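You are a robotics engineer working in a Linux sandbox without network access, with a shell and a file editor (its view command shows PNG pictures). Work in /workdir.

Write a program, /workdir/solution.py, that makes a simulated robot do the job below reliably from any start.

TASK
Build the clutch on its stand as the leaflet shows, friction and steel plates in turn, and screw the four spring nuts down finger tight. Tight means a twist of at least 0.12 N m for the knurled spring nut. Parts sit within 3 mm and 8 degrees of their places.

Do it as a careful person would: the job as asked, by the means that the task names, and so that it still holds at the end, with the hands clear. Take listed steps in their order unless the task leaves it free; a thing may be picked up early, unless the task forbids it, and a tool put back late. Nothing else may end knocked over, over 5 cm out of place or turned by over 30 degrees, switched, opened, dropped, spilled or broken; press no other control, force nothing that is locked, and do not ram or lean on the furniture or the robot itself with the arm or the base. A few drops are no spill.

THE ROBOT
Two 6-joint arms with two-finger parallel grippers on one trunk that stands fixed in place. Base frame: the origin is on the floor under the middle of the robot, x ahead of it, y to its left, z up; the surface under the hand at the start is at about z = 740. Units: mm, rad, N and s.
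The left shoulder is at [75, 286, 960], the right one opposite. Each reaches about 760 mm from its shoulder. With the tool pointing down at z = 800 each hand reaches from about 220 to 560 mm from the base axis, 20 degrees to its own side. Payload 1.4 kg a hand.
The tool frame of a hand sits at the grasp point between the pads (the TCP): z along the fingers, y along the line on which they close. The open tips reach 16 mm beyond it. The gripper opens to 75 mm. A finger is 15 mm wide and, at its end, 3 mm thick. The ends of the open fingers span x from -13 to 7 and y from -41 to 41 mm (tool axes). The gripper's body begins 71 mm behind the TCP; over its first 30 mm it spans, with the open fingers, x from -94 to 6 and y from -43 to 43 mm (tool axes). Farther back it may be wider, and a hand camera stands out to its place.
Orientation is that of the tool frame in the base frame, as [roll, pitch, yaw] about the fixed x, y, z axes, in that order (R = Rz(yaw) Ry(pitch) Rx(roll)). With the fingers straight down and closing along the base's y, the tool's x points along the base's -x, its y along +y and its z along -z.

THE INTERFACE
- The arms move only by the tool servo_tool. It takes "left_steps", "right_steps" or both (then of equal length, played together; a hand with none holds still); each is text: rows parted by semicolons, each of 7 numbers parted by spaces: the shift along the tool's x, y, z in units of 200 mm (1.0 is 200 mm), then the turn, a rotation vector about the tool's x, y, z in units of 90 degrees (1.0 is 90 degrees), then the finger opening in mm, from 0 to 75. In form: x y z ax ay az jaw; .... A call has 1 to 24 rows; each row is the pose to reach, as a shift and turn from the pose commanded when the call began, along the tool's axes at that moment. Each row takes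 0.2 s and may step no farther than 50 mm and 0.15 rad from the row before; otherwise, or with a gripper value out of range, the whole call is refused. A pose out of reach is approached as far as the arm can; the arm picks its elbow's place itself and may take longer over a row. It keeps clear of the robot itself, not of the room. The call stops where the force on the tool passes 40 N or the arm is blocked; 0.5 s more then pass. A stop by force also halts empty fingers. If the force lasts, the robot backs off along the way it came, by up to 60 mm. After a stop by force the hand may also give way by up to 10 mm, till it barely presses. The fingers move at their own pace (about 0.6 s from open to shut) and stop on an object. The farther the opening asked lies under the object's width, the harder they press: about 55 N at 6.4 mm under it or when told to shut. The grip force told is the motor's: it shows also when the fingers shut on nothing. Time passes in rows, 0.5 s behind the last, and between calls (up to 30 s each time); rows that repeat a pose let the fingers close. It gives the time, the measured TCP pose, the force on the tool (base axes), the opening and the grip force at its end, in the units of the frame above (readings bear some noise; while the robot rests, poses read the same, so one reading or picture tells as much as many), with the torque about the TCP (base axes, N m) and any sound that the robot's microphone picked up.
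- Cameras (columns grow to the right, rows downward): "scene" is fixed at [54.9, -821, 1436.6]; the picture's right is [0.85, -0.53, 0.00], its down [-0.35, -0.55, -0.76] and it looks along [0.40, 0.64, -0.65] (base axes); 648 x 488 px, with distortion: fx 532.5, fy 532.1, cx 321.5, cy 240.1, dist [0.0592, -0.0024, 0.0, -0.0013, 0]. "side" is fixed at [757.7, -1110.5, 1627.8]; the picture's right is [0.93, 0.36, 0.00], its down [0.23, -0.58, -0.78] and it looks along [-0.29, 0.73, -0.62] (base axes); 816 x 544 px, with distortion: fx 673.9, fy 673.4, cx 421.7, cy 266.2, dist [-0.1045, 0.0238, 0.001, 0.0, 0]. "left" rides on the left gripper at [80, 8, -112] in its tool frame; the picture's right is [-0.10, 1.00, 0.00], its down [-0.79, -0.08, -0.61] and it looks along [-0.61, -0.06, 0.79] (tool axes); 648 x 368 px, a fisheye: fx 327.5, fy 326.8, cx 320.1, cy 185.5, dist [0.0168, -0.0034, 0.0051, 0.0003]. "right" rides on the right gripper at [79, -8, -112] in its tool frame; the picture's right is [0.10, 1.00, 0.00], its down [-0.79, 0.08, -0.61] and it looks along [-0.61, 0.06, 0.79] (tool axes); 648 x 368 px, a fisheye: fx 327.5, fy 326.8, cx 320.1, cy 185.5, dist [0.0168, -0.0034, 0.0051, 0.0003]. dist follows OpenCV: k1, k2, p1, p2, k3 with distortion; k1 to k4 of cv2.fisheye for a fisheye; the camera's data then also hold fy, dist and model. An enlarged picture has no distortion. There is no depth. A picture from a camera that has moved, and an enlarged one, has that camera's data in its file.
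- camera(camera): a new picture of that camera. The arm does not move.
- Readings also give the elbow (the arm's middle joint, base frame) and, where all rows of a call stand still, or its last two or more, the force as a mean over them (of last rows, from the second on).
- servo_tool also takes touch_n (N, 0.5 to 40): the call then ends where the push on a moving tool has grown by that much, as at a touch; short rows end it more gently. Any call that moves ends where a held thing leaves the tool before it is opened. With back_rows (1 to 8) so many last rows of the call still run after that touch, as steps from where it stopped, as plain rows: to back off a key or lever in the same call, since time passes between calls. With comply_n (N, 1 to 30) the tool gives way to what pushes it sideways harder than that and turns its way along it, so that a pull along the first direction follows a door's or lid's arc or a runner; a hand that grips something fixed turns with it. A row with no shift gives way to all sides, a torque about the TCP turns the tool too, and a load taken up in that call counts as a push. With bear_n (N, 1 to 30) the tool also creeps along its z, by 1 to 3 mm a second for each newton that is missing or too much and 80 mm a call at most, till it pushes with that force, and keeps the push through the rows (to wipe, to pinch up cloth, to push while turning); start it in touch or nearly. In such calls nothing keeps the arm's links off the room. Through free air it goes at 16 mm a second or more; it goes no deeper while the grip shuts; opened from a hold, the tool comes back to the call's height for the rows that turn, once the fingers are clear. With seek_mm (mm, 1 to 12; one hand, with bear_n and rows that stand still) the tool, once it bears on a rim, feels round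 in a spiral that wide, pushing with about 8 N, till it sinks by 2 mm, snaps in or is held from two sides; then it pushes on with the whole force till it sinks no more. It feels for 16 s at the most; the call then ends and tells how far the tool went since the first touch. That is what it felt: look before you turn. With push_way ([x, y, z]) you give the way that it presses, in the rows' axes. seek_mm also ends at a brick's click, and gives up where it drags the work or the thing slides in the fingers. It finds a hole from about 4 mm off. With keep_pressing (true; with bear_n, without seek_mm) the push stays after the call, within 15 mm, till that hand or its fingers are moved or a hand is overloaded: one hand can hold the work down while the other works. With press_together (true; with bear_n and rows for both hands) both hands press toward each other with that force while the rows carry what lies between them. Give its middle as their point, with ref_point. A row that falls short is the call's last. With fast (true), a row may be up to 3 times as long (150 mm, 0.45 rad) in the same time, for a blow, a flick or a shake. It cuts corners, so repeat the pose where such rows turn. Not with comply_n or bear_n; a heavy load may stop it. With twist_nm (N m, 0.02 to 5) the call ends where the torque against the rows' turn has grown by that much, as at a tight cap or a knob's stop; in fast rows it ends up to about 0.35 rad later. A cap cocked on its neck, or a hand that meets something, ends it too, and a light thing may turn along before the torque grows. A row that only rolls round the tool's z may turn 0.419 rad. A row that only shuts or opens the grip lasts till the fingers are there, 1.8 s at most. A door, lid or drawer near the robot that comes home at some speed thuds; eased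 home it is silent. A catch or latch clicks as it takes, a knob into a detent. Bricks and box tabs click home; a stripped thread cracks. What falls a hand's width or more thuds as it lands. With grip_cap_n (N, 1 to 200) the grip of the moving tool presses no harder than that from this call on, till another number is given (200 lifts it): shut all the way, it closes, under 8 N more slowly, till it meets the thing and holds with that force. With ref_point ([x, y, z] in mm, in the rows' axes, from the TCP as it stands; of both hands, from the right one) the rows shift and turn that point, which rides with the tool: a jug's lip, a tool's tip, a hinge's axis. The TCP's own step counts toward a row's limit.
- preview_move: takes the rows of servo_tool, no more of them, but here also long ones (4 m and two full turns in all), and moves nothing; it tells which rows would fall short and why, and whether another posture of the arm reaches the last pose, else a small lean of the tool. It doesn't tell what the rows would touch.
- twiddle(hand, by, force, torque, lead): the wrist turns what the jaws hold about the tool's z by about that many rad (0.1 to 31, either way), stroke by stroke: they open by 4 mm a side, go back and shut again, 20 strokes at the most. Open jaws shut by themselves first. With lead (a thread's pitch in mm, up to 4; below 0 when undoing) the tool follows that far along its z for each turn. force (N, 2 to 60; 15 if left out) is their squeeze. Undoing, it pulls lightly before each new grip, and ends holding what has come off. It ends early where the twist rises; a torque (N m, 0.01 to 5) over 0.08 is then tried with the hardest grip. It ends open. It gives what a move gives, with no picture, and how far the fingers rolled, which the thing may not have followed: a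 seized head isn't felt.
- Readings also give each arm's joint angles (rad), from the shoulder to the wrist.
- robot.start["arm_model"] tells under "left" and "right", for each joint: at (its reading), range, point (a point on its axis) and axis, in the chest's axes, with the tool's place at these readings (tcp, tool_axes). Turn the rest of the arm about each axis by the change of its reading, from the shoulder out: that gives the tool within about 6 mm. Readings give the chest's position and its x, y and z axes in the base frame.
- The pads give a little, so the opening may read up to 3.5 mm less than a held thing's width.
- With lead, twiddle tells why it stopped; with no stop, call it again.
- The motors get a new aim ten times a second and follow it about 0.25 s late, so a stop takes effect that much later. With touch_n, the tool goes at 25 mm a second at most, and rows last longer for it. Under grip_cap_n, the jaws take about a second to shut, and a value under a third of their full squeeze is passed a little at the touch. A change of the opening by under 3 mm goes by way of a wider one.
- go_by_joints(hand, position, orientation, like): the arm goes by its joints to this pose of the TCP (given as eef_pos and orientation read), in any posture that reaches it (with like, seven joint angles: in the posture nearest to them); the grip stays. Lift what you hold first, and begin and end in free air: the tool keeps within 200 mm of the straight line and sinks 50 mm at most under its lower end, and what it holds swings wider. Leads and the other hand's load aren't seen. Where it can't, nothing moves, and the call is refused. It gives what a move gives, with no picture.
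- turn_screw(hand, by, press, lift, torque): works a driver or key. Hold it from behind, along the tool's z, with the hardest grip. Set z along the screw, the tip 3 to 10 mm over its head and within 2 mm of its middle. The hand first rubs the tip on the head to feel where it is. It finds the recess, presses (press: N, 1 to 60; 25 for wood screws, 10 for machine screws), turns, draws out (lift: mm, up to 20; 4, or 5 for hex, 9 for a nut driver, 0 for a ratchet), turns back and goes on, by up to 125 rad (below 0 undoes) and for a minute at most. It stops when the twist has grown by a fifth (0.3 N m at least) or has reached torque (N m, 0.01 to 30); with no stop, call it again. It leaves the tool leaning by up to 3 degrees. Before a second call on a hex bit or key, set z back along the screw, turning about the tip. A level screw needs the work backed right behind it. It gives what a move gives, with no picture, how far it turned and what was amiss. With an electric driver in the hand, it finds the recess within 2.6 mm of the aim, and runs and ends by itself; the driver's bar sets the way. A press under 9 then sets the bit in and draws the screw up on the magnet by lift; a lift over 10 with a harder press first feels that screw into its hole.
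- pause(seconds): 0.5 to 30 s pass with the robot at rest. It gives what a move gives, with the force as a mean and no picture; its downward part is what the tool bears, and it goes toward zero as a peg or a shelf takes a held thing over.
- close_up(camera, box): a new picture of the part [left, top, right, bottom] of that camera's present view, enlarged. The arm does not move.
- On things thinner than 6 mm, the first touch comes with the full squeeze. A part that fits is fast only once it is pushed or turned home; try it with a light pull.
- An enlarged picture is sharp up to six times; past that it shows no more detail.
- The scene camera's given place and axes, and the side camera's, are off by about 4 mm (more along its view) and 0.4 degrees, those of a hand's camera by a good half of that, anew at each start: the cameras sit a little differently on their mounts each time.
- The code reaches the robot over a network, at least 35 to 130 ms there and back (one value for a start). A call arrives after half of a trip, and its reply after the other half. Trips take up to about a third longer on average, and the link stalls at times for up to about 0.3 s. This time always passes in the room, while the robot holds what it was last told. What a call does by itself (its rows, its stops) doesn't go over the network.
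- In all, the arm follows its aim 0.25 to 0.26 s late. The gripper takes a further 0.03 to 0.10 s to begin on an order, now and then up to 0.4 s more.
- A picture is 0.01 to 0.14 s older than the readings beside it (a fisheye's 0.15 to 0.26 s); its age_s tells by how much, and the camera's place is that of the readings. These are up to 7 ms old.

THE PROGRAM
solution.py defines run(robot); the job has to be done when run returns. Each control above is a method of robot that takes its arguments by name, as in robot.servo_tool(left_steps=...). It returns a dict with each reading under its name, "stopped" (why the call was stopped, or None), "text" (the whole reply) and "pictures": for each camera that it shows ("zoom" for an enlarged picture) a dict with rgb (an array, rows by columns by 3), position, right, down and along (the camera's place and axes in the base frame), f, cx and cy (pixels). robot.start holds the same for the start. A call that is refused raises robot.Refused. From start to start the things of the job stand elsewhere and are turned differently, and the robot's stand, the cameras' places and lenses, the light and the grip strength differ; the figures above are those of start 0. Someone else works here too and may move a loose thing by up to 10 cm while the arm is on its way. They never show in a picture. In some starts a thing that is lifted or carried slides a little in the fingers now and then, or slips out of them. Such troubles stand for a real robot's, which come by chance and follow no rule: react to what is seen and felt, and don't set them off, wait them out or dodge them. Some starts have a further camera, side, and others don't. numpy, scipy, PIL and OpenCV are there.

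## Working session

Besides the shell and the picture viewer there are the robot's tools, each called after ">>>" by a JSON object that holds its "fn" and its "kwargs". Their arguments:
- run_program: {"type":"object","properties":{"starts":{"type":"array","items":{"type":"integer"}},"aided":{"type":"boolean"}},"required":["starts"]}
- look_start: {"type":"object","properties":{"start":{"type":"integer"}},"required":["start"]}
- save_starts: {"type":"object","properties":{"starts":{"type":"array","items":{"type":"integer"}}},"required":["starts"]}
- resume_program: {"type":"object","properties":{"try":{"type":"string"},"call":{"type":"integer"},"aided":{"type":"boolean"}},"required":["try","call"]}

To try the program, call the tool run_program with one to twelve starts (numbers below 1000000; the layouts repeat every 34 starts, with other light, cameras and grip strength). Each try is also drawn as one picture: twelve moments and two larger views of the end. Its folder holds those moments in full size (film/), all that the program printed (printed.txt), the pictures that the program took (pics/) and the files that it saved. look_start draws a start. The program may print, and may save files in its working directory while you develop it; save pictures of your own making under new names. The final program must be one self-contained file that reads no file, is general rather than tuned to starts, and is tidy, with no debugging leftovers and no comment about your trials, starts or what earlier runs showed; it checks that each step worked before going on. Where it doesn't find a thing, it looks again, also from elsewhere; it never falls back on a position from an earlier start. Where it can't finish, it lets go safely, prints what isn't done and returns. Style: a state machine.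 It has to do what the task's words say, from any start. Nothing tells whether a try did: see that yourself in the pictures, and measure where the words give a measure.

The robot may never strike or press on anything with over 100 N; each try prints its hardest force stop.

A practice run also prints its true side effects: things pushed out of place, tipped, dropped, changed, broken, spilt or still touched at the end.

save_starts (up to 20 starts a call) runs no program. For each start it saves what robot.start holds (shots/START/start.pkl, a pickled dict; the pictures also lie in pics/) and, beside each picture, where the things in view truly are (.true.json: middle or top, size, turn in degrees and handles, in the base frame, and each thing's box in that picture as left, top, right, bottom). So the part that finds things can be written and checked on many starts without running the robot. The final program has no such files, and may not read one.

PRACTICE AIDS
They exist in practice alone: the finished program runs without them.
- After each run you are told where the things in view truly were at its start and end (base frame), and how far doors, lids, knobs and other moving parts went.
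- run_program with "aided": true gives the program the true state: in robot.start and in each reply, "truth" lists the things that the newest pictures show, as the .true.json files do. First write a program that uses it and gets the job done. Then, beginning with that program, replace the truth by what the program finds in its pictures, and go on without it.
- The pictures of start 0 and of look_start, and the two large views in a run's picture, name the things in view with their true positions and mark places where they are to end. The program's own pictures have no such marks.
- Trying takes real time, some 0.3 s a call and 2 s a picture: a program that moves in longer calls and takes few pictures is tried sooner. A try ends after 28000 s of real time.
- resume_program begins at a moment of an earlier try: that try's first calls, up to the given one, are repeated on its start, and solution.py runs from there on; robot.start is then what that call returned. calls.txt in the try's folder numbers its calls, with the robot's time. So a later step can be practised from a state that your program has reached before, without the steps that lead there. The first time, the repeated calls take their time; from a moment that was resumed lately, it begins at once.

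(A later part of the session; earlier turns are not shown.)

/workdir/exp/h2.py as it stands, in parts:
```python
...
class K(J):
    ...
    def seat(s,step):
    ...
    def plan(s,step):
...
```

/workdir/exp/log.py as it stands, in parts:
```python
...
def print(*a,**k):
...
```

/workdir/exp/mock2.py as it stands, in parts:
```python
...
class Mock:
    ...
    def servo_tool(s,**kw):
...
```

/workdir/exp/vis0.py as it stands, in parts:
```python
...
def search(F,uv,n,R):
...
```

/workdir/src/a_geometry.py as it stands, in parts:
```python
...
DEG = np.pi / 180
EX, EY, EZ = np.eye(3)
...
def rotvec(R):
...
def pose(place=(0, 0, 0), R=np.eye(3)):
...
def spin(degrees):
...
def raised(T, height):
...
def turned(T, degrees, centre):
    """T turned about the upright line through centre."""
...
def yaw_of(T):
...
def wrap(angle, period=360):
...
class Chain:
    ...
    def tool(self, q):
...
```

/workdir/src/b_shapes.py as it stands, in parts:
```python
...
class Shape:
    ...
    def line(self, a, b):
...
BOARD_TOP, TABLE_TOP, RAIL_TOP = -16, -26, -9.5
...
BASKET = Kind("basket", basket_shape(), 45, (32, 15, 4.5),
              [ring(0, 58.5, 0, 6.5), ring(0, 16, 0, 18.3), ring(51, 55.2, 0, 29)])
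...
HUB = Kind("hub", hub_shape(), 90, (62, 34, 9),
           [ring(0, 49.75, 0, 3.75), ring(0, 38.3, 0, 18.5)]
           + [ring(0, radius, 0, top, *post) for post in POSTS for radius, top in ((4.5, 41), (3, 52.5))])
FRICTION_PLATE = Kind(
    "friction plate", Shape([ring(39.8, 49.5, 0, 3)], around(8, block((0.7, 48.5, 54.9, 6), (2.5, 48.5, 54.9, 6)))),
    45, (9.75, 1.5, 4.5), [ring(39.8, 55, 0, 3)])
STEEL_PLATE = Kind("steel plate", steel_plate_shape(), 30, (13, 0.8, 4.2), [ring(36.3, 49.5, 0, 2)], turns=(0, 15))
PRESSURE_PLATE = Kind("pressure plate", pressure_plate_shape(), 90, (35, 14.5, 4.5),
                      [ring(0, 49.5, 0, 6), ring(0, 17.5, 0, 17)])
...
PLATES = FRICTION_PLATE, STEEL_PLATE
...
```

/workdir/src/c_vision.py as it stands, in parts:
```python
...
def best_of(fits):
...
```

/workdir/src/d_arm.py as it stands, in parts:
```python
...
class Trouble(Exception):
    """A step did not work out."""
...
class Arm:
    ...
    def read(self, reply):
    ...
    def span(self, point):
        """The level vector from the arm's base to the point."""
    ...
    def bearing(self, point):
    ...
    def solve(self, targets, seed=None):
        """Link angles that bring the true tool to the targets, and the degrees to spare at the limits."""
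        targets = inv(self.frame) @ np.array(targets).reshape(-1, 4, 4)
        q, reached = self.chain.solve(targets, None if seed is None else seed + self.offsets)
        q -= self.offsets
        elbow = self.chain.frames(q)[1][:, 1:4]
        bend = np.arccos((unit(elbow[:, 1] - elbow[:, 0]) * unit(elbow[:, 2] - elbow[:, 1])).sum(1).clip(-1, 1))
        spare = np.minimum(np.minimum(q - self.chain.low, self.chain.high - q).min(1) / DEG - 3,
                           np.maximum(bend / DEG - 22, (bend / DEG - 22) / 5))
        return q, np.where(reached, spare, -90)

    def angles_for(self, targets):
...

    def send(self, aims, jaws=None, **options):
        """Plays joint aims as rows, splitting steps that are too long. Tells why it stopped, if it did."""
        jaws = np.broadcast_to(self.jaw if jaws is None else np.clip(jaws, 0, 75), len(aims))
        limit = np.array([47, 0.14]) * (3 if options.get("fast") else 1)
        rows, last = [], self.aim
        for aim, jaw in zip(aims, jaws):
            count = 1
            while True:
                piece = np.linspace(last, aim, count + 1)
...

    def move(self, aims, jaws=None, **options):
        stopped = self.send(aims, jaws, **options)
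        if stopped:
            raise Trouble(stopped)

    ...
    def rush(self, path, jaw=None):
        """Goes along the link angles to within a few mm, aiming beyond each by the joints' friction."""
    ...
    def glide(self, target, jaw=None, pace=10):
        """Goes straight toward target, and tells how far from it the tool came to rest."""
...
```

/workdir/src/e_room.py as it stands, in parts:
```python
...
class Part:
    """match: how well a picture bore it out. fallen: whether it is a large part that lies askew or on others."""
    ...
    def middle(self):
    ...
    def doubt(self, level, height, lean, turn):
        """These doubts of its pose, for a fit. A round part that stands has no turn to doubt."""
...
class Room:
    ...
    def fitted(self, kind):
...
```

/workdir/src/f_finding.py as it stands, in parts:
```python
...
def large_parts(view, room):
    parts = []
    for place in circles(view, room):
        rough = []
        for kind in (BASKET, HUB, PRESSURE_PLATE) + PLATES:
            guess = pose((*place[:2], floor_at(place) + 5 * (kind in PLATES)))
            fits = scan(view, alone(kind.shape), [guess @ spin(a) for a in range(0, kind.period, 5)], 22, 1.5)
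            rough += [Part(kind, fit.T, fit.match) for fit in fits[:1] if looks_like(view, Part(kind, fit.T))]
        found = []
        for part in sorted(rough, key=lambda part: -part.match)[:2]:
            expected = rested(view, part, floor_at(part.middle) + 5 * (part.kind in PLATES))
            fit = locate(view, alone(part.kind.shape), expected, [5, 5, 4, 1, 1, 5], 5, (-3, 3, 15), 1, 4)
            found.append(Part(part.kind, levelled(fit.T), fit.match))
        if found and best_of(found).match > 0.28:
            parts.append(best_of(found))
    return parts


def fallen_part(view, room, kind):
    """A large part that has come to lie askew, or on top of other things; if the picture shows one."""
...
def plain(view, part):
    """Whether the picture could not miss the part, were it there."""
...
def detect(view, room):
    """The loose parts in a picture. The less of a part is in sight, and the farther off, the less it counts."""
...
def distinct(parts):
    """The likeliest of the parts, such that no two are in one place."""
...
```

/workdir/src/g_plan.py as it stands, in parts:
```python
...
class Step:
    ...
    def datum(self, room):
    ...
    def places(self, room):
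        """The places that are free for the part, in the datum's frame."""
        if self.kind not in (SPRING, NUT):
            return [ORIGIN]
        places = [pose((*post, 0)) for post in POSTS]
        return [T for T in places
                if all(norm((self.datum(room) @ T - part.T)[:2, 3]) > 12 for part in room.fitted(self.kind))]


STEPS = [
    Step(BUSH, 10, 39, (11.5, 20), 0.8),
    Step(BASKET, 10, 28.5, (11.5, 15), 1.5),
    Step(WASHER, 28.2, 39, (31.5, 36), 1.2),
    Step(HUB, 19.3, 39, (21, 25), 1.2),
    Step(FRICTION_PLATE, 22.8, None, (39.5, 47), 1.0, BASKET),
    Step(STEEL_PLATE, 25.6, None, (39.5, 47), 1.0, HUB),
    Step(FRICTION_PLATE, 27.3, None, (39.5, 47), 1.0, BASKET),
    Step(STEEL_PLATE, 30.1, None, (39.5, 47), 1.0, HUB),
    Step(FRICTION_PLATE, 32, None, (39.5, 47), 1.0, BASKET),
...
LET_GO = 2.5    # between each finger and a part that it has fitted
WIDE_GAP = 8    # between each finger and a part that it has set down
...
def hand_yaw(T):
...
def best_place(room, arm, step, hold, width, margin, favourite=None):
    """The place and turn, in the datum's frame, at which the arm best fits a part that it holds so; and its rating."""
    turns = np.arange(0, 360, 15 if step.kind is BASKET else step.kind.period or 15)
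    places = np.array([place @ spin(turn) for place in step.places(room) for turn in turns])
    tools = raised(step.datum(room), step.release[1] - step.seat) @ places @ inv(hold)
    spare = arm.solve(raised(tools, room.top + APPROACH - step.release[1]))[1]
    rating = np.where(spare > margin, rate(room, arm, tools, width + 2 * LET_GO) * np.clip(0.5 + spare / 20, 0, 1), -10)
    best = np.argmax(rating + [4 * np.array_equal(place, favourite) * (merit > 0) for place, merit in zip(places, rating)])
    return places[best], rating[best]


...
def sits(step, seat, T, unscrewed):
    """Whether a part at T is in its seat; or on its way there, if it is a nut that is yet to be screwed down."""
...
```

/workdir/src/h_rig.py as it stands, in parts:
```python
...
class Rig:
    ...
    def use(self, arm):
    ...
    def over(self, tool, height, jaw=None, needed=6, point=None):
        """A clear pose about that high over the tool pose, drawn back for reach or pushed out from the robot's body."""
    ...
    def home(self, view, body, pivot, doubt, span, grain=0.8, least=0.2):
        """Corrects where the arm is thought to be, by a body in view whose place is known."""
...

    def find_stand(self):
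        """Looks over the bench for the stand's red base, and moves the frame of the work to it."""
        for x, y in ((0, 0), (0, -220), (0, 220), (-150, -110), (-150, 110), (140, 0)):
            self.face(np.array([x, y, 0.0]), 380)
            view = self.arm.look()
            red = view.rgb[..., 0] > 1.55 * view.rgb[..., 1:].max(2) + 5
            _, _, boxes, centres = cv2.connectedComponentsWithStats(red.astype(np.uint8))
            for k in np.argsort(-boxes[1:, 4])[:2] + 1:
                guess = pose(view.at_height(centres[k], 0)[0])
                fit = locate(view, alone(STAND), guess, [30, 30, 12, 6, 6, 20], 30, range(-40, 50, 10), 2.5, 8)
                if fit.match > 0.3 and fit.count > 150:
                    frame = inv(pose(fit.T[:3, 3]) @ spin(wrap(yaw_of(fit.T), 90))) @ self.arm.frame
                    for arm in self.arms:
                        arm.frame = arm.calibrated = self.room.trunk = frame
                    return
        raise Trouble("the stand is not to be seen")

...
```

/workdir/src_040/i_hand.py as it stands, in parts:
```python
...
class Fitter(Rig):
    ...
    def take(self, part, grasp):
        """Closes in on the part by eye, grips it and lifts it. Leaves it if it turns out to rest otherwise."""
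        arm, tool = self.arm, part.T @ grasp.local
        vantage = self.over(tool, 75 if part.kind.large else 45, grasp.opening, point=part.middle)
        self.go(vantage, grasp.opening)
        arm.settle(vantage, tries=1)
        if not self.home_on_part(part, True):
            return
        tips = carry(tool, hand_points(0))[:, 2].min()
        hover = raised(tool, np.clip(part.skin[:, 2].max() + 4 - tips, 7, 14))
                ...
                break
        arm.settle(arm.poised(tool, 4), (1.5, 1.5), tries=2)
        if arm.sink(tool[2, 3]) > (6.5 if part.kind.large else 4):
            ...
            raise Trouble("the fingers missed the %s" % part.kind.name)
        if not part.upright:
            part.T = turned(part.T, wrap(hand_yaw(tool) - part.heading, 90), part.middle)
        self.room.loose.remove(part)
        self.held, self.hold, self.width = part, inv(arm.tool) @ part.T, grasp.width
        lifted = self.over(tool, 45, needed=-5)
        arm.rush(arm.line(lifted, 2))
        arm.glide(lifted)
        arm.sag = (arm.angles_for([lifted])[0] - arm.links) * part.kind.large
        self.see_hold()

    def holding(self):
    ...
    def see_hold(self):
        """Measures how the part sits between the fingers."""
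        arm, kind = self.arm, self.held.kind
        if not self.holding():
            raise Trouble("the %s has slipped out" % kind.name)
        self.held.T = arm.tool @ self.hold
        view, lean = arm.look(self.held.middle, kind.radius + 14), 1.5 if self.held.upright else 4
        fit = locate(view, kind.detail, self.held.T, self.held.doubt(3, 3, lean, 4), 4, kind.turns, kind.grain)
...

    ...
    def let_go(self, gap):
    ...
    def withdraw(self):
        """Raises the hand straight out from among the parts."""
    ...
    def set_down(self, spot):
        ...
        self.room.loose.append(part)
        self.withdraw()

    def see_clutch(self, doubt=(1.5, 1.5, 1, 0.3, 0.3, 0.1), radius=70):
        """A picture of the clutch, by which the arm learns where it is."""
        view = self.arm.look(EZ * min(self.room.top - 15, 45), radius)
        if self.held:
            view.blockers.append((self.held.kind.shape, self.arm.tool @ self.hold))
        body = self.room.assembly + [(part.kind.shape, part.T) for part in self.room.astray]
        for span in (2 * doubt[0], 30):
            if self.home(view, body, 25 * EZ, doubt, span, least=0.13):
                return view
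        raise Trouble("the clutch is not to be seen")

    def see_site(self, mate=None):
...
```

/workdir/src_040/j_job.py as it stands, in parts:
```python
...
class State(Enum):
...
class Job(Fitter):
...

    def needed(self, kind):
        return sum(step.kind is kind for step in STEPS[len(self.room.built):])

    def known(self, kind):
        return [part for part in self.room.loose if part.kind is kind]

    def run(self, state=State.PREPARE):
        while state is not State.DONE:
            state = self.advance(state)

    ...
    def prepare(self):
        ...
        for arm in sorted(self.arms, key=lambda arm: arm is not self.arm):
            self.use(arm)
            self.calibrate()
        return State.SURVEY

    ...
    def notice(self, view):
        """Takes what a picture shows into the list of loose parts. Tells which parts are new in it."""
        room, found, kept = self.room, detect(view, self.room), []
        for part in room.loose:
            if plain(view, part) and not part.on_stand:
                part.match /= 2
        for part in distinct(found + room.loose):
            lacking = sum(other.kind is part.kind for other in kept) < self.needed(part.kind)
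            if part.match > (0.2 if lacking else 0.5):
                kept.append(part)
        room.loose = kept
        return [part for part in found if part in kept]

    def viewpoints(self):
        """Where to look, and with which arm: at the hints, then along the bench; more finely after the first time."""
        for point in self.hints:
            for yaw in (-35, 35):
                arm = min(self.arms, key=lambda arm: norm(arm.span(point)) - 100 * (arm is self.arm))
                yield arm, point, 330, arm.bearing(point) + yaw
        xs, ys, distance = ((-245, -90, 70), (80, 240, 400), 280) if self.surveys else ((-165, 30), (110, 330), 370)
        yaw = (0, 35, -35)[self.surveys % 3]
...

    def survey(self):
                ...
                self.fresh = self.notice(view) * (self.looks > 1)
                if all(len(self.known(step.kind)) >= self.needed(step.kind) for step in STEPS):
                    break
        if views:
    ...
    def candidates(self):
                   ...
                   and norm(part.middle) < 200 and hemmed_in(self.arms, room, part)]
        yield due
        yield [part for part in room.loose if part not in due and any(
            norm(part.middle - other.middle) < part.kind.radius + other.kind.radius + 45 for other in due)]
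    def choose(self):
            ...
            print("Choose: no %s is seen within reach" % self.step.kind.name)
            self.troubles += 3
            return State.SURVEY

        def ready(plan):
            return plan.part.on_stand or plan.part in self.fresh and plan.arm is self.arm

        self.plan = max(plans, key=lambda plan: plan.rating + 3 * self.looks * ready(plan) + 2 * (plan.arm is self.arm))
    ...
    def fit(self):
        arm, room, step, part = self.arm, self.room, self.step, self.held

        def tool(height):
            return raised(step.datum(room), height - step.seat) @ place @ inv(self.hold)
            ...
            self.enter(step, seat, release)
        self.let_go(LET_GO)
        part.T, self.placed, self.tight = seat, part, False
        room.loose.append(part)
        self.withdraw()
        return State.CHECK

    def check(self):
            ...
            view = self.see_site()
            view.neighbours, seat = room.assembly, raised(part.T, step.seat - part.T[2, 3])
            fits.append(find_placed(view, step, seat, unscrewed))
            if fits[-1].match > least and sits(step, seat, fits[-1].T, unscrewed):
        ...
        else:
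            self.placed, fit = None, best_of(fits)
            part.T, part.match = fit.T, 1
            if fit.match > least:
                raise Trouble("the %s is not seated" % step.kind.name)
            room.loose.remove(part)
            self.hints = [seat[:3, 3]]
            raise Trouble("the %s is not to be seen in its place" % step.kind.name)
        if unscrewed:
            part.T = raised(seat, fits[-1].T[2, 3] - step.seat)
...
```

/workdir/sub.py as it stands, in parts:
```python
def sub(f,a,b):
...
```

```bash
cd /workdir && cat sub.py && cat exp/log.py exp/dev.py && grep -h "out of reach" runs/04*/calls.txt | head -5; ls runs | tail -12; grep -l "out of reach" runs/*/printed.txt | head
```

```text
def sub(f,a,b):
    f='/workdir/'+f; s=open(f).read(); assert s.count(a)==1,(f,a,s.count(a)); open(f,'w').write(s.replace(a,b))


# ----- development only: logging, snapshots, resuming -----
import json,glob
NAMES={'bronze bush':BUSH,'clutch basket':BASKET,'thrust washer':WASHER,'clutch hub':HUB,'friction plate':FRICTION_PLATE,'steel plate':STEEL_PLATE,'pressure plate':PRESSURE_PLATE,'release bearing':BEARING,'clutch spring':SPRING,'lifter pin':PIN,'knurled spring nut':NUT}
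import builtins
def print(*a,**k):
    with open('log.txt','a') as f: builtins.print(*a,file=f)
    if isinstance(a[0],str) and a[0].startswith(('END','Not fitted','The clutch')): builtins.print(*a)
class G: job=None; t0=time.time(); S=None; last=99; stop=None
def caller(skip=('home','see_clutch','held_at','w')):
    import sys
    f=sys._getframe(2); out=[]
    while f and len(out)<2:
        if f.f_code.co_name not in skip and not f.f_code.co_name.startswith('<'): out.append(f.f_code.co_name)
        f=f.f_back
    return '<'.join(out)
def true_of(kind,near,r=60):
    T=G.job.robot.truth
    if not T: return ''
    for t in T:
        if G.S is None and t['name']=='thrust washer': G.S=np.array([t['centre'][0]+187,t['centre'][1]-112,766.]); G.job.S=G.S
    if G.S is None: return ''
    c=[(np.array(t['centre'])-G.S,t) for t in T if NAMES.get(t['name']) is kind]
    c=sorted([x for x in c if norm(x[0]-near)<r],key=lambda x:norm(x[0]-near))[:1]
    return ' '.join('TRUE %s y%.0f t%.0f'%(p-EZ*kind.height/2,t['yaw'],t['tilt']) for p,t in c)
_look=Arm.look
def w(self,*a):
    v=_look(self,*a); j=G.job
    if j is not None:
        v.n=j.robot.n; p=j.robot.last['pictures']['zoom']
        cv2.imwrite('L%04d.jpg'%v.n,p['rgb'][...,::-1],[cv2.IMWRITE_JPEG_QUALITY,96,cv2.IMWRITE_JPEG_SAMPLING_FACTOR,cv2.IMWRITE_JPEG_SAMPLING_FACTOR_444])
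        pickle.dump(dict(f=v.f,cx=v.centre[0],cy=v.centre[1],eye=v.eye,tool=self.tool,frame=self.frame,opening=self.opening,who=caller(),side=self.side,gains=self.gains,
            held=j.held and (j.held.kind.name,j.hold),built=[(q.kind.name,q.T) for q in j.room.built],loose=[(q.kind.name,q.T,q.match) for q in j.room.loose],leaflet=j.room.leaflet,truth=j.robot.truth,args=a),open('L%04d.pk'%v.n,'wb'))
    return v
Arm.look=w
_register=register
def w(view,*a,**k):
    C,f=_register(view,*a,**k); j=G.job; s=''
    if j.held: T=C@j.arm.tool@j.hold; s='held %s %s'%(T[:3,3],true_of(j.held.kind,T[:3,3]))
    print('   L%d %s m=%.2f n=%d'%(view.n,caller(),f.match,f.count),step_to(pose(a[1]),f.T)/[1,1,1,DEG,DEG,DEG],s); return C,f
register=w
def wrapm(cls,name,after):
    old=getattr(cls,name)
    def w(self,*a,**k):
        before=dict(hold=getattr(self,'hold',None),T=[p.T for p in G.job.room.built]); r=old(self,*a,**k); after(self,r,before,*a,**k); return r
    setattr(cls,name,w)
def pp(p): return '%s%s t%.0f y%.0f m%.2f'%(p.kind.name.replace(' ','_'),p.middle.round(),tilt_of(p.T),yaw_of(p.T) if p.upright else p.heading,p.match)
wrapm(Fitter,'see_hold',lambda s,r,b:print('   L%d hold'%s.robot.n,step_to(s.arm.tool@b['hold'],s.held.T)/[1,1,1,DEG,DEG,DEG],'tilt %.1f open %.1f sq %.0f'%(tilt_of(s.held.T),s.arm.opening,s.arm.squeeze),true_of(s.held.kind,s.held.T[:3,3])))
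wrapm(Fitter,'see_site',lambda s,r,b,*a:s.room.fitted(BASKET) and print('   mate',*['%s %s %s'%(m.name[:6],show(p.T)[[0,1,5]],true_of(m,EZ*30)[5:]) for m in (BASKET,HUB,BEARING) for p in s.room.fitted(m)]))
_locate=locate
def w(view,*a,**k):
    f=_locate(view,*a,**k)
    if caller().startswith('home_on_part'): print('   L%d part m=%.2f n=%d'%(view.n,f.match,f.count),step_to(a[1],f.T)[:3])
    return f
locate=w
_recognise=recognise
def w(view,room,part,*a):
    s=_recognise(view,room,part,*a); print('   L%d seen'%view.n,s and pp(s),s and s.middle-part.middle); return s
recognise=w
wrapm(Fitter,'has_slid',lambda s,r,b,v:r and print('   SLID'))
wrapm(Fitter,'line_up',lambda s,r,b,goal,*a:print('   lined up',goal[:3,3],step_to(goal,s.arm.tool@s.hold)/[1,1,1,DEG,DEG,DEG]))
wrapm(Arm,'lower',lambda s,r,b,T:print('   lower left',(s.tool-T)[:3,3],s.force))
wrapm(Arm,'sink',lambda s,r,b,h:print('   sink left %.1f'%r,s.force))
wrapm(Fitter,'stroke',lambda s,r,b,start,post,angle,jaw,*a,**k:print('   stroke jaw %.0f'%jaw,r,'yaw %.0f of %.0f..%.0f'%(hand_yaw(s.arm.tool),hand_yaw(start),hand_yaw(start)-angle),(s.arm.tool-nut_pose(post,hand_yaw(s.arm.tool),hand_tilt(start)))[:3,3],'open %.1f sq %.0f tz %.2f'%(s.arm.opening,s.arm.squeeze,s.arm.torque[2]),s.arm.force,[l for l in s.robot.last['text'].split('\n') if 'sound' in l] or ''))
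wrapm(Job,'notice',lambda s,r,b,v:print('   L%d found'%v.n,'; '.join(pp(p) for p in r)))
_let_go=Fitter.let_go
def w(s,gap):
    T=s.arm.tool@s.hold; print('   let go at',T[:3,3],'tilt %.0f'%tilt_of(T),s.arm.force); _let_go(s,gap)
Fitter.let_go=w
_find_placed=find_placed
def w(view,step,seat,u):
    f=_find_placed(view,step,seat,u); print('   L%d placed m=%.2f n=%d'%(view.n,f.match,f.count),step_to(seat,f.T)/[1,1,1,DEG,DEG,DEG],true_of(step.kind,f.T[:3,3]+EZ*step.kind.height/2,30)); return f
find_placed=w
def drive(j,state):
    G.job=j; G.S=getattr(j,'S',None)
    while state is not State.DONE:
        j.n=j.robot.n; j.state=state.name; dump(j,'s%04d_%s.pkl'%(j.n,state.name))
        if len(j.room.built)>=G.last or G.stop and G.stop(j,state): print('STOP'); break
        extra=''
        if state in(State.LOOK,State.PICK):
            p=j.plan; T=p.part.T@p.grasp.local; extra='%s %s r%.0f yaw %.0f tilt %.0f w%.0f%s %s'%(p.arm.side,pp(p.part),p.rating,hand_yaw(T),hand_tilt(T),p.grasp.width,' stage' if p.spot is not None else '',true_of(p.part.kind,p.part.middle,25))
        print('[%d] t%.0f w%.0f #%d %s'%(j.n,j.robot.t,time.time()-G.t0,len(j.room.built),state.name),extra,flush=True)
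        was=state; state=j.advance(state)
        if was is State.SURVEY: print('   known','; '.join(pp(p) for p in j.room.loose),'leaflet',show(j.room.leaflet[0])[[0,1,5]],round(j.room.leaflet[1]))
        if was is State.PREPARE: print('   calib',show(inv(j.room.trunk)),len(j.sightings),[a.offsets/DEG for a in j.arms])
    print('END built %d calls %d t %.0f wall %.0f cpu %.0f'%(len(j.room.built),j.robot.n,j.robot.t,time.time()-G.t0,time.process_time()))
def resume(robot,run,call):
    path=sorted(glob.glob('/workdir/runs/%03d_*/s%04d_*.pkl'%(run,call)),key=os.path.getmtime)[0] if isinstance(run,int) else sorted(glob.glob('/workdir/runs/%s/s%04d_*.pkl'%(run,call)),key=os.path.getmtime)[0]
    robot=Rec(robot,call); j=load(open(path,'rb').read(),robot); G.job=j; G.S=getattr(j,'S',None); return j,State[j.state]
def run(robot):
    robot=Rec(robot); G.t0=time.time(); drive(Job(robot),State.PREPARE)


import pickle,os,base64,zlib,io,time
np.set_printoptions(precision=1,suppress=True,linewidth=220)
class Rec:
    """logs calls; n counts them as calls.txt does"""
    def __init__(s,r,n=0): s.r=r; s.start=r.start; s.Refused=r.Refused; s.n=n; s.t=0; s.truth=r.start.get('truth'); s.log=[]
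    def __getattr__(s,name):
        if name.startswith('__'): raise AttributeError
        def call(**kw):
            r=getattr(s.r,name)(**kw); s.n+=1; s.t=r.get('t',s.t); s.last=r
            if r.get('pictures') and r.get('truth'): s.truth=r['truth']
            if r.get('stopped'): print('  [%d] stopped:'%s.n,r['stopped'])
            return r
        return call
def dump(job,name):
    rob=job.robot
    class P(pickle.Pickler):
        def persistent_id(s,o):
            if o is rob: return 'robot'
            if isinstance(o,(Kind,Shape)): return [k for k,v in globals().items() if v is o][0]
            if isinstance(o,type) and o.__name__ in globals() and o.__module__==Kind.__module__: return o.__name__
    b=io.BytesIO(); P(b,2).dump(job); open(name,'wb').write(b.getvalue())
def load(data,robot):
    class U(pickle.Unpickler):
        def persistent_load(s,k): return robot if k=='robot' else globals()[k]
    return U(io.BytesIO(data)).load()
def overlay(view,items,name):
    im=np.clip(view.rgb*1.2,0,255).astype(np.uint8)
    for body,T in items:
        P,px,n=view.outline(body,T)
        if not len(P): continue
        off,st=view.nearest_edges(px,n,2)
        for u,o,s in zip(px,off,st):
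            x,y=np.round(u).astype(int); im[y:y+2,x:x+2]=(0,255,0) if s>0 and abs(o)<1.0 else (255,0,255)
    cv2.imwrite(name+'.jpg',im[...,::-1])
def show(T): return step_to(np.eye(4),T)/[1,1,1,DEG,DEG,DEG]
040_start34
040_start35
040_start36
040_start39
040_start42
040_start44
040_start49
040_start55
040_start63
040_start67
041_start67
042_start67
runs/041_start67/printed.txt
```

```bash
cd /workdir && diff src_040/d_arm.py src/d_arm.py; cat st lg rs
```

```text
31a32
>         self.gains = np.ones(3)  # that undo the camera's colour cast
104,105c105,106
<         for first in range(0, len(rows), 24):
<             batch = rows[first:first + 24]
---
>         for _ in range(len(rows) // 24 + 5):
>             batch = rows[:24]
112,113c113,114
<             stopped = reply["stopped"] or ("out of reach" in reply["text"] and "out of reach")
<             if stopped:
---
>             short = re.search(r"out of reach.*?row (\d+)", reply["text"])
>             if reply["stopped"] or short:
115,116c116,119
<                 return stopped
<         return None
---
>             rows = self.rows(*zip(*rows[int(short[1]):]), limit) if short and rows[int(short[1]):] else rows[24:] * (not short)
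>             if reply["stopped"] or not rows:
>                 return reply["stopped"]
>         return "the robot's own body is in the way"
220c223
<         return View(picture, eye, hand + [(TRUNK, self.frame)])
---
>         return View(picture, eye, hand + [(TRUNK, self.frame)], self.gains)
#!/bin/bash
# st runs...: only the troubles and the ends
for r in "$@"; do echo "== $r"; python3 - $r <<'P'
import sys,re
n='';out=[]
for l in open('/workdir/runs/%s/log.txt'%sys.argv[1]):
    if l.startswith('['): n=' '.join(l.split()[:1]+l.split()[3:4])
    if l.startswith('[') and 'STAGE' in l: out.append(n+' stage')
    elif 'stopped' in l and 'twist' not in l or 'SLID' in l or re.match('[A-Z]',l): out.append(n+' '+l.strip()[:110])
print('; '.join(out))
P
done
#!/bin/bash
# lg run from to [width]: log lines between calls, without the survey's
python3 - "$@" <<'P'
import sys,re
run=sys.argv[1]; a=int(sys.argv[2]) if len(sys.argv)>2 else 0; b=int(sys.argv[3]) if len(sys.argv)>3 else 99999; W=int(sys.argv[4]) if len(sys.argv)>4 else 170
n=0; survey=False
for l in open('/workdir/runs/%s/log.txt'%run):
    m=re.match(r'\s*\[(\d+)\]|\s*L(\d+)',l)
    if m: n=int(m.group(1) or m.group(2))
    if l.startswith('['): survey='SURVEY' in l
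    elif survey and l.startswith('   '): continue
    if 'CHOOSE' in l: continue
    if a<=n<=b: print(re.sub(r' +',' ',l.rstrip()).replace('[ ','[')[:W])
P
#!/bin/bash
# rs run call [troubles] [last]: build a program that resumes there
cat > exp/x.py <<P

def run(robot):
    j,s=resume(robot,'$1',$2); G.t0=time.time(); G.last=${4:-99}; G.stop=lambda j,s: j.troubles>${3:-99}
    drive(j,s)
P
python3 build.py exp/dev.py exp/log.py exp/x.py
```

```bash
cd /workdir && grep -h "out of reach" runs/041_start67/printed.txt runs/042_start67/printed.txt | cut -c1-600 | head; cat runs/042_start67/printed.txt | cut -c1-500 | head -30; grep -h "out of reach" runs/040*/log.txt | sort | uniq -c
```

```text
trouble out of reach
['t: 117.6', "right hand out of reach, approached as far as the arm can: row 3 (row 3: the arm would meet the robot's body; short by 4.0 mm and 0.017 rad)", "right joints allow a turn about the tool's z of: [0.0, 0.0]"]
trouble out of reach
['t: 118.4', "right hand out of reach, approached as far as the arm can: row 1 (row 1: the arm would meet the robot's body; short by 7.0 mm and 0.035 rad)", "right joints allow a turn about the tool's z of: [0.0, 0.0]"]
['t: 120.3', 'right hand out of reach, approached as far as the arm can: row 2 (row 2: joint 4 at its end (1 is at the shoulder); short by 18.0 mm and 0.0 rad)', "right joints allow a turn about the tool's z of: [0.873, 0.0]"]
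      2 Finish: out of reach
      3 Fit: a pose is out of reach
      1 Pick: out of reach
     24 Recover: out of reach
```

```bash
cd /workdir && python3 - <<'P'
from sub import sub
s=open('src/d_arm.py').read()
a=s.index("    def send(self"); b=s.index("    def move(self")
s=s[:a]+'''    def rows(self, aims, fast):
        """Pairs of a joint aim and an opening, split into steps that one row can make."""
        rows, last, limit = [], self.aim, np.array([47, 0.14]) * (3 if fast else 1)
        for aim, jaw in aims:
            count = 1
            while True:
                piece = np.linspace(last, aim, count + 1)
                T = self.chain.tool(piece)
                step = inv(T[:-1]) @ T[1:]
                length = max(norm(step[:, :3, 3], axis=1).max() / limit[0],
                             norm(rotvec(step[:, :3, :3]), axis=1).max() / limit[1])
                if length <= 1:
                    break
                count = max(count + 1, int(count * length))
            rows += [(q, jaw) for q in piece[1:]]
            last = aim
        return rows

    def send(self, aims, jaws=None, **options):
        """Plays joint aims as rows, passing over a few that fall short. Tells why it stopped, if it did."""
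        rows = list(zip(aims, np.broadcast_to(self.jaw if jaws is None else np.clip(jaws, 0, 75), len(aims))))
        shortfalls = 0
        while rows and shortfalls < 7:
            rows = self.rows(rows, options.get("fast"))
            goals, openings = map(np.array, zip(*rows[:24]))
            steps = inv(self.chain.tool(self.aim)) @ self.chain.tool(goals)
            numbers = np.c_[steps[:, :3, 3] / 200, rotvec(steps[:, :3, :3]) / (np.pi / 2), openings]
            text = "; ".join(" ".join("%.6f" % x for x in row) for row in numbers)
            reply = self.robot.servo_tool(**{self.side + "_steps": text}, **options)
            self.read(reply)
            short = re.search(r"out of reach.*?row (\\d+)", reply["text"])
            self.aim, self.jaw = self.q.copy() if reply["stopped"] or short else goals[-1], openings[-1]
            if reply["stopped"]:
                return reply["stopped"]
            rows = rows[int(short[1]) if short else 24:]
            shortfalls += bool(short)
        return "the arm can't get there" if rows else None

'''+s[b:]
open('src/d_arm.py','w').write(s)
sub('src/d_arm.py','''                           np.maximum(bend / DEG - 22, (bend / DEG - 22) / 5))''','''                           np.interp(bend / DEG, [12, 24, 54, 100], [-2, 0, 10, 40]))''')
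P
sed -n 1,150p src/a_geometry.py | sed -n 85,150p; cat exp/p1.py
```

```text
    a = np.arange(count) * 2 * np.pi / count
    return np.c_[radius * np.cos(a), radius * np.sin(a), z + 0 * a]


def hand_pose(place, yaw=0, tilt=0, lean=0):
    """Fingers down; tilt swings the tips away from the camera, about the closing line."""
    R = rot(EZ * yaw * DEG) @ rot(-EY * tilt * DEG) @ rot(EX * lean * DEG)
    return pose(place, R @ np.diag([-1.0, 1, -1]))


class Chain:
    """Kinematics of one arm, for many joint vectors at once."""

    JOINTS = [0, 1, 3, 4, 5, 6]

    def __init__(self, model, chest):
        self.zero = np.array(model["at"])[self.JOINTS]
        self.low, self.high = np.array(model["range"])[self.JOINTS].T
        self.points = np.array(model["point"])[self.JOINTS] + chest
        self.axes = unit(np.array(model["axis"])[self.JOINTS])
        self.home = pose(np.array(model["tcp"]) + chest, rot(rotvec(np.array(model["tool_axes"]).T)))
        self.twists = np.zeros((6, 4, 4))
        for twist, axis, point in zip(self.twists, self.axes, self.points):
            twist[:3, :3] = np.cross(np.eye(3), axis)
            twist[:3, 3] = np.cross(point, axis)

    def frames(self, q):
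        """Tool poses, and a point and the direction of each joint's axis."""
        turn = (np.atleast_2d(q) - self.zero)[..., None, None]
        links = np.eye(4) + np.sin(turn) * self.twists + (1 - np.cos(turn)) * (self.twists @ self.twists)
        for j in range(1, 6):
            links[:, j] = links[:, j - 1] @ links[:, j]
        points = np.einsum("njab,jb->nja", links[..., :3, :3], self.points) + links[..., :3, 3]
        axes = np.einsum("njab,jb->nja", links[..., :3, :3], self.axes)
        return links[:, 5] @ self.home, points, axes

    def tool(self, q):
        T = self.frames(q)[0]
        return T if np.ndim(q) > 1 else T[0]

    def guess(self, targets):
        wrist = targets[:, :3, 3] - 190 * targets[:, :3, 2] - self.points[0]
        q = np.tile([0, 0.6, 1.2, 1.3, np.pi / 2, 0], (len(targets), 1))
        q[:, 0] = np.arctan2(wrist[:, 1], wrist[:, 0])
        heading = np.arctan2(-targets[:, 0, 1], targets[:, 1, 1])
        q[:, 5] = np.clip(wrap(q[:, 0] - heading, 2 * np.pi), self.low[5], self.high[5])
        return q

    def solve(self, targets, seed=None):
        """Joint vectors for the tool poses, and which of them reach their pose."""
        q = self.guess(targets) if seed is None else np.array(np.broadcast_to(seed, (len(targets), 6)))
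        todo = np.arange(len(q))
        for _ in range(40):
            T, points, axes = self.frames(q[todo])
            turn = rotvec(targets[todo, :3, :3] @ T[:, :3, :3].transpose(0, 2, 1))
            error = np.c_[targets[todo, :3, 3] - T[:, :3, 3], 200 * turn]
            J = np.concatenate([np.cross(axes, T[:, None, :3, 3] - points), 200 * axes], 2)
            step = np.linalg.solve(J @ J.transpose(0, 2, 1) + 9 * np.eye(6), J @ error[..., None])[..., 0]
            step /= np.maximum(1, np.abs(step).max(1, keepdims=True) / 0.35)
            q[todo] = np.clip(q[todo] + step, self.low, self.high)
            todo = todo[np.abs(error).max(1) > 0.02]
            if not len(todo):
                break
        reached = np.ones(len(q), bool)
        reached[todo] = False
        return q, reached
exec(open('/workdir/exp/kd.py').read())
class Rob:
    def __init__(s,st): s.start=st
def setup(n):
    st=pickle.load(open(f'/workdir/shots/{n}/start.pkl','rb')); T={}
    for f in glob.glob(f'/workdir/shots/{n}/pics/*.true.json'):
        j=json.load(open(f)); j=j if isinstance(j,list) else j['things']
        for t in j: T[(t['name'],tuple(t['centre']))]=t
    T=list(T.values()); w=[t for t in T if t['name']=='thrust washer'][0]['centre']; S=np.array([w[0]+187,w[1]-112,766.])
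    arms=[Arm(Rob(st),s) for s in ('right','left')]
    for a in arms: a.frame=a.calibrated=pose(-S)
    room=Room(); room.trunk=pose(-S); room.leaflet=pose([max([150]+[t['centre'][0]-S[0]+40 for t in T]),0,-26]),230
    for t in T:
        k=NAMES[t['name']]
        if 15<t['tilt']%90<60 and t['tilt']<70 or 110<t['tilt']<170:
            c=np.array(t['centre'])-S; t['tilt']=min(t['tilt'],180-t['tilt']); t['yaw']=180 if c[0]<-215 else 0 if c[0]>85 else 90*np.sign(c[1])
        room.loose.append(Part(k,pose(np.array(t['centre'])-S)@spin(t['yaw'])@pose(R=rot(EY*t['tilt']*DEG))@pose(-EZ*k.height/2),.6))
    return S,arms,room
if __name__=='__main__':
  for n in map(int,sys.argv[1:]):
    S,arms,room=setup(n); builder=min(arms,key=lambda a:norm(a.span(np.zeros(3)))); out=[]; t0=time.time()
    for p in [p for p in room.loose if not p.kind.large and p.kind is not BUSH and norm(p.middle)<200 and hemmed_in(arms,room,p)]:
        b=max([make_plan(room,a,builder,STEPS[0],p,[]) for a in arms],key=lambda p:p.rating)
        if b.grasp is None: out.append('**early NOPLAN %s %s**'%(p.kind.name,p.middle.round())); continue
        T=b.spot@inv(b.grasp.local); m=Part(p.kind,T).middle; tool=p.T@b.grasp.local
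        out.append('{%s %s %s t%.0f %.0f>%.0f @%.0f,%.0f res%.0f r%.0f}'%(p.kind.name,p.middle.round(),b.arm.side[0],tilt_of(p.T),hand_tilt(tool),hand_tilt(b.spot),m[0],m[1],tilt_of(T),b.rating))
        p.T=pose([*m[:2],-16]) if abs(tilt_of(T)-90)>50 else T
    for step in STEPS:
        if step.kind is NUT: room.loose.append(Part(NUT,pose([-90,100,-16])))
        for move in range(4):
            P=[make_plan(room,a,builder,step,p,[]) for p in room.loose if p.kind is step.kind for a in arms]
            if not P: out.append('(%s?)'%step.kind.name); break
            b=max(P,key=lambda p:p.rating)
            if b.grasp is None: out.append('**%s NOPLAN %s t%.0f**'%(step.kind.name,b.part.middle.round(),tilt_of(b.part.T))); room.loose.remove(b.part); break
            room.loose.remove(b.part); tool=b.part.T@b.grasp.local
            if b.spot is None:
                out.append('%s%s%.0f/%.0f'%(step.kind.name.split()[-1][:2] if not step.kind.large else step.kind.name[:2],b.arm.side[0].upper(),hand_tilt(tool),b.rating)); break
            T=b.spot@inv(b.grasp.local); m=Part(step.kind,T).middle; lean=tilt_of(T) if step.kind is PIN else min(tilt_of(T),180-tilt_of(T))
            out.append('[%s %s t%.0f %.0f>%.0f @%.0f,%.0f res%.0f r%.0f]'%(step.kind.name,b.arm.side[0],tilt_of(b.part.T),hand_tilt(tool),hand_tilt(b.spot),m[0],m[1],lean,b.rating))
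            if lean<40: T=pose([*m[:2],-16+6.5*(step.kind in PLATES)])@spin(yaw_of(T))
            else: T=pose([*m[:2],-16+step.kind.radius-(step.kind is PIN)])@spin(np.arctan2(T[1,2],T[0,2])/DEG)@pose(R=rot(EY*(76 if step.kind is PIN else 90)*DEG))@pose(-EZ*step.kind.height/2)
            room.loose.append(Part(step.kind,T))
        room.built.append(Part(step.kind,step.datum(room)@step.places(room)[0]))
    print(n,S[:2],builder.side,' '.join(out),'%.0fs'%(time.time()-t0),flush=True)
```

```bash
cd /workdir && grep -n "LARGE\|PLATES =\|ALIKE =\|= Kind" src/b_shapes.py | cut -c1-200; sed -n '/^class Kind/,/^[A-Z]/p' src/b_shapes.py; python3 - <<'P'
import glob,re,collections
import numpy as np
M=collections.defaultdict(list)
for f in glob.glob('runs/0[34][09]_*/log.txt'):
    st=''
    for l in open(f):
        if l.startswith('['): st=l.split()[4]; want=l.split()[6].split('[')[0] if st=='LOOK' else ''
        if st=='LOOK' and 'found' in l:
            ms=[float(m.group(2)) for m in re.finditer(r'(\w+)\[[^\]]*\] t\S+ y\S+ m([\d.]+)',l) if m.group(1)==want]
            if ms: M[want].append(max(ms))
for k,v in M.items(): print(k,len(v),np.percentile(v,[0,5,25,50,100]).round(2))
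P
```

```text
210:BUSH = Kind("bush", Shape(tube(8.9, 12.06, 0, 18.1, 1, 0.7), spacing=1), 0, (24, 11, 6))
211:BASKET = Kind("basket", basket_shape(), 45, (32, 15, 4.5),
213:WASHER = Kind("thrust washer", Shape([ring(8.95, 15.6, 0, 1.85)], spacing=1), 0, (31.5, 1, 4))
214:HUB = Kind("hub", hub_shape(), 90, (62, 34, 9),
217:FRICTION_PLATE = Kind(
220:STEEL_PLATE = Kind("steel plate", steel_plate_shape(), 30, (13, 0.8, 4.2), [ring(36.3, 49.5, 0, 2)], turns=(0, 15))
221:PRESSURE_PLATE = Kind("pressure plate", pressure_plate_shape(), 90, (35, 14.5, 4.5),
223:BEARING = Kind(
227:SPRING = Kind("spring", Shape([ring(5.4, 7.2, 0.8, 19.2)], spacing=0.8), 0, (14.6, 10.5, 5.5), [ring(0, 7.3, 0, 20)],
229:NUT = Kind("spring nut", Shape([ring(2.9, 7.92, 0, 10.3), ring(2.9, 7.32, 1, 10.9)], spacing=0.8), 0, (16, 7, 4.5))
230:PIN = Kind("lifter pin", Shape([ring(0, 5.4, 1, PIN_STEM), ring(0, 9, PIN_STEM, 19.05)], spacing=0.8), 0, (18, 16, 4),
232:PLATES = FRICTION_PLATE, STEEL_PLATE
233:ALIKE = BUSH, WASHER, BEARING, SPRING  # at both ends
class Kind:
    """A sort of part. Its origin is the middle of its underside.

    period: the turn in degrees after which it looks alike, 0 if it is round.
    grip: its width between the pads, the height of the pinch, and how far the fingertips
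    reach below the pinch. bulk: rings that enclose it. detail: its shape from close by.
    turns: those about its axis that are hard to tell apart.
    """

    def __init__(self, name, shape, period, grip, bulk=None, detail=None, turns=(0,)):
        self.name, self.shape, self.period = name, shape, period
        self.detail, self.turns = alone(detail or shape), turns
        self.width, self.pinch, self.reach = grip
        self.bulk = shape.rings * (1, 1, 0, 1, 1, 1) if bulk is None else np.array(bulk, float)
        self.radius, self.height = self.bulk[:, 3].max(), self.bulk[:, 5].max()
        self.large = self.radius > 30
        self.grain = 1 if self.large else 0.5
        self.skin = np.vstack([hoop(r, z, 16) + (x, y, 0) for x, y, _, r, *ends in self.bulk[:3]
                               for z in np.linspace(*ends, 2 if self.large else 5)])


POSTS = [(18.75, 18.75), (18.75, -18.75), (-18.75, 18.75), (-18.75, -18.75)]
bush 28 [0.48 0.59 0.63 0.66 0.71]
basket 22 [0.29 0.3  0.35 0.38 0.42]
thrust_washer 28 [0.65 0.65 0.68 0.69 0.76]
hub 19 [0.36 0.38 0.42 0.45 0.54]
friction_plate 59 [0.29 0.33 0.38 0.4  0.52]
steel_plate 39 [0.46 0.47 0.56 0.59 0.65]
release_bearing 25 [0.39 0.46 0.56 0.61 0.75]
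spring 85 [0.51 0.56 0.62 0.66 0.75]
spring_nut 108 [0.45 0.52 0.57 0.62 0.71]
pressure_plate 14 [0.33 0.38 0.43 0.46 0.51]
lifter_pin 9 [0.56 0.56 0.59 0.67 0.72]
```

```bash
cd /workdir && python3 - <<'P'
from sub import sub
J='src/j_job.py'
sub('src/b_shapes.py','''PLATES = FRICTION_PLATE, STEEL_PLATE
''','''PLATES = FRICTION_PLATE, STEEL_PLATE
LARGE = (BASKET, HUB, PRESSURE_PLATE) + PLATES
''')
sub('src/f_finding.py','for kind in (BASKET, HUB, PRESSURE_PLATE) + PLATES:','for kind in LARGE:')
sub('src/g_plan.py','''                if all(norm((self.datum(room) @ T - part.T)[:2, 3]) > 12 for part in room.fitted(self.kind))]
''','''                if all(norm((self.datum(room) @ T - part.T)[:2, 3]) > 12 for part in room.fitted(self.kind))]

    def fittings(self, room):
        """Each free place in each turn at which the part fits there."""
        turns = np.arange(0, 360, 15 if self.kind is BASKET else self.kind.period or 15)
        return np.array([place @ spin(turn) for place in self.places(room) for turn in turns])

    def seat_near(self, room, T):
        """The free seat that is nearest to the pose T."""
        return min(self.datum(room) @ self.fittings(room),
                   key=lambda seat: norm((seat - T)[:2, 3]) + abs(wrap(yaw_of(seat) - yaw_of(T))) / 10)
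''')
sub('src/g_plan.py','''    turns = np.arange(0, 360, 15 if step.kind is BASKET else step.kind.period or 15)
    places = np.array([place @ spin(turn) for place in step.places(room) for turn in turns])
''','''    places = step.fittings(room)
''')
sub(J,'''    def needed(self, kind):
        return sum(step.kind is kind for step in STEPS[len(self.room.built):])

    def known(self, kind):
        return [part for part in self.room.loose if part.kind is kind]
''','''    def known(self, kind):
        return [part for part in self.room.loose if part.kind is kind]

    def lacking(self, kind):
        return len(self.known(kind)) < sum(step.kind is kind for step in STEPS[len(self.room.built):])
''')
sub(J,'''        room, found, kept = self.room, detect(view, self.room), []
        for part in room.loose:
            if plain(view, part) and not part.on_stand:
                part.match /= 2
        for part in distinct(found + room.loose):
            lacking = sum(other.kind is part.kind for other in kept) < self.needed(part.kind)
            if part.match > (0.2 if lacking else 0.5):
                kept.append(part)
        room.loose = kept
        return [part for part in found if part in kept]
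''','''        room, found = self.room, detect(view, self.room)
        for part in room.loose:
            if plain(view, part) and not (part is self.placed or part.fallen):
                part.match /= 2
        parts, room.loose = distinct(found + room.loose), []
        for part in parts:
            if part.match > 0.2 and self.lacking(part.kind) or part.match > 0.5 and not part.on_stand:
                room.loose.append(part)
        for kind in filter(self.lacking, LARGE * bool(self.surveys)):
            found += fallen_part(view, room, kind)
            room.loose += [part for part in found if part.kind is kind and part.fallen]
        return [part for part in found if part in room.loose]
''')
sub(J,'''        """Where to look, and with which arm: at the hints, then along the bench; more finely after the first time."""
        for point in self.hints:
            for yaw in (-35, 35):
                arm = min(self.arms, key=lambda arm: norm(arm.span(point)) - 100 * (arm is self.arm))
                yield arm, point, 330, arm.bearing(point) + yaw
''','''        """Where to look, and with which arm: at the hints and the clutch, then along the bench."""
        for point, distance in [(hint, 330) for hint in self.hints] + [(30 * EZ, 230)] * bool(self.room.built):
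            for yaw in (-35, 35):
                arm = min(self.arms, key=lambda arm: norm(arm.span(point)) - 100 * (arm is self.arm))
                yield arm, point, distance, arm.bearing(point) + yaw
''')
sub(J,'''                if all(len(self.known(step.kind)) >= self.needed(step.kind) for step in STEPS):
''','''                if not any(self.lacking(step.kind) for step in STEPS):
''')
sub(J,'''        yield due
''','''        yield [part for part in due if part.fallen]
        yield due
''')
sub(J,'''            self.troubles += 3
            return State.SURVEY

        def ready(plan):
            return plan.part.on_stand or plan.part in self.fresh and plan.arm is self.arm
''','''            self.troubles += 3
            return State.CHECK if self.placed else State.SURVEY

        def ready(plan):
            return plan.part is self.placed or plan.part in self.fresh and plan.arm is self.arm
''')
sub(J,'''            self.withdraw()
            return State.CHOOSE
        return State.FIT if plan.spot is None else State.STAGE
''','''            self.withdraw()
            return State.CHOOSE
        self.placed = None
        self.lift()
        return State.FIT if plan.spot is None else State.STAGE
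''')
sub(J,'''        self.let_go(LET_GO)
        part.T, self.placed, self.tight = seat, part, False
        room.loose.append(part)
        self.withdraw()
        return State.CHECK
''','''        self.leave(LET_GO)
        self.withdraw()
        return State.CHECK

    def leave(self, gap):
        """Lets go of the part over the stand."""
        part = self.held
        part.T, part.match = self.step.seat_near(self.room, self.arm.tool @ self.hold), 1
        self.let_go(gap)
        self.room.loose.append(part)
        self.placed, self.tight = part, False
''')
sub(J,"        arm, room, step, part = self.arm, self.room, self.step, self.held\n\n        def tool","        arm, room, step = self.arm, self.room, self.step\n\n        def tool")
sub(J,'''            view.neighbours, seat = room.assembly, raised(part.T, step.seat - part.T[2, 3])
''','''            view.neighbours, seat = room.assembly, step.seat_near(room, part.T)
''')
sub(J,'''            self.placed, fit = None, best_of(fits)
            part.T, part.match = fit.T, 1
            if fit.match > least:
                raise Trouble("the %s is not seated" % step.kind.name)
            room.loose.remove(part)
            self.hints = [seat[:3, 3]]
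            raise Trouble("the %s is not to be seen in its place" % step.kind.name)
''','''            fit = best_of(fits)
            if fit.match <= least:
                room.loose.remove(part)
                self.placed, self.hints = None, [seat[:3, 3]]
                raise Trouble("the %s is not to be seen in its place" % step.kind.name)
            print("Check: the %s is not seated" % step.kind.name)
            self.troubles += 1
            unscrewed = self.tight and sits(step, seat, fit.T, True)
            if not unscrewed:
                part.T = fit.T
                return State.CHOOSE
''')
sub(J,'''        self.use(arm)
        arm.frame = arm.calibrated
        post = self.straddle''','''        self.use(arm)
        arm.frame, self.tight = arm.calibrated, False
        post = self.straddle''')
sub(J,'''            if not self.holding():
                self.hints = [np.r_[self.arm.tool[:2, 3], BOARD_TOP]]
                self.let_go(WIDE_GAP)
        elif''','''            self.held.T = self.arm.tool @ self.hold
            if not self.holding() and self.held.on_stand and self.held.kind is self.step.kind:
                self.leave(WIDE_GAP)
            elif not self.holding():
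                self.hints = [np.r_[self.held.middle[:2], BOARD_TOP]]
                self.let_go(WIDE_GAP)
        elif''')
I='src/i_hand.py'
sub(I,'''"""Closes in on the part by eye, grips it and lifts it. Leaves it if it turns out to rest otherwise."""''','''"""Closes in on the part by eye and grips it. Leaves it if it turns out to rest otherwise."""''')
sub(I,'''        if not part.upright:
            part.T = turned(part.T, wrap(hand_yaw(tool) - part.heading, 90), part.middle)
        self.room.loose.remove(part)
        self.held, self.hold, self.width = part, inv(arm.tool) @ part.T, grasp.width
        lifted = self.over(tool, 45, needed=-5)
        arm.rush(arm.line(lifted, 2))
        arm.glide(lifted)
        arm.sag = (arm.angles_for([lifted])[0] - arm.links) * part.kind.large
        self.see_hold()
''','''        if not (part.upright or part.kind.large):
            part.T = turned(part.T, wrap(hand_yaw(tool) - part.heading, 90), part.middle)
        self.room.loose.remove(part)
        self.held, self.hold, self.width = Part(part.kind, part.T), inv(arm.tool) @ part.T, grasp.width

    def lift(self):
        arm = self.arm
        lifted = self.over(arm.tool, 45, needed=-5)
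        arm.rush(arm.line(lifted, 2))
        arm.glide(lifted)
        arm.sag = (arm.angles_for([lifted])[0] - arm.links) * self.held.kind.large
        self.see_hold()
''')
sub(I,'''        for span in (2 * doubt[0], 30):
            if self.home(view, body, 25 * EZ, doubt, span, least=0.13):
                return view
        raise Trouble("the clutch is not to be seen")
''','''        if self.home(view, body, 25 * EZ, doubt, 2 * doubt[0]):
            return view
        if self.home(view, body, 25 * EZ, [20, 20, 5, 1, 1, 3], 40, least=0.25):
            self.follow_stand()
        elif not self.home(view, body, 25 * EZ, doubt, 2 * doubt[0], least=0.13):
            raise Trouble("the clutch is not to be seen")
        return view
''')
sub('src/h_rig.py','''    def find_stand(self):''','''    def follow_stand(self):
        """Moves the frame of the work along with the stand, if the arm has found that far from where it was."""
        moved = self.arm.frame @ inv(self.arm.calibrated)
        if norm(moved[:2, 3]) > 10:
            shift = pose((*moved[:2, 3], 0)) @ spin(yaw_of(moved))
            self.room.trunk = shift @ self.room.trunk
            for arm in self.arms:
                arm.calibrated = shift @ arm.calibrated

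    def find_stand(self):''')
P
python3 build.py && python3 exp/names.py --
```

```text
undefined []
unused [('prepare', 2175), ('survey', 2226), ('choose', 2259), ('pick', 2294), ('check', 2365), ('screw', 2397), ('recover', 2421), ('finish', 2442)]
long [(918, 123), (967, 131), (1037, 133), (1054, 122), (1167, 124), (1190, 124), (1216, 125), (1244, 128), (1246, 134), (1302, 121), (1487, 125), (1563, 123), (1685, 121), (1755, 121), (2331, 125), (2391, 121)]
```

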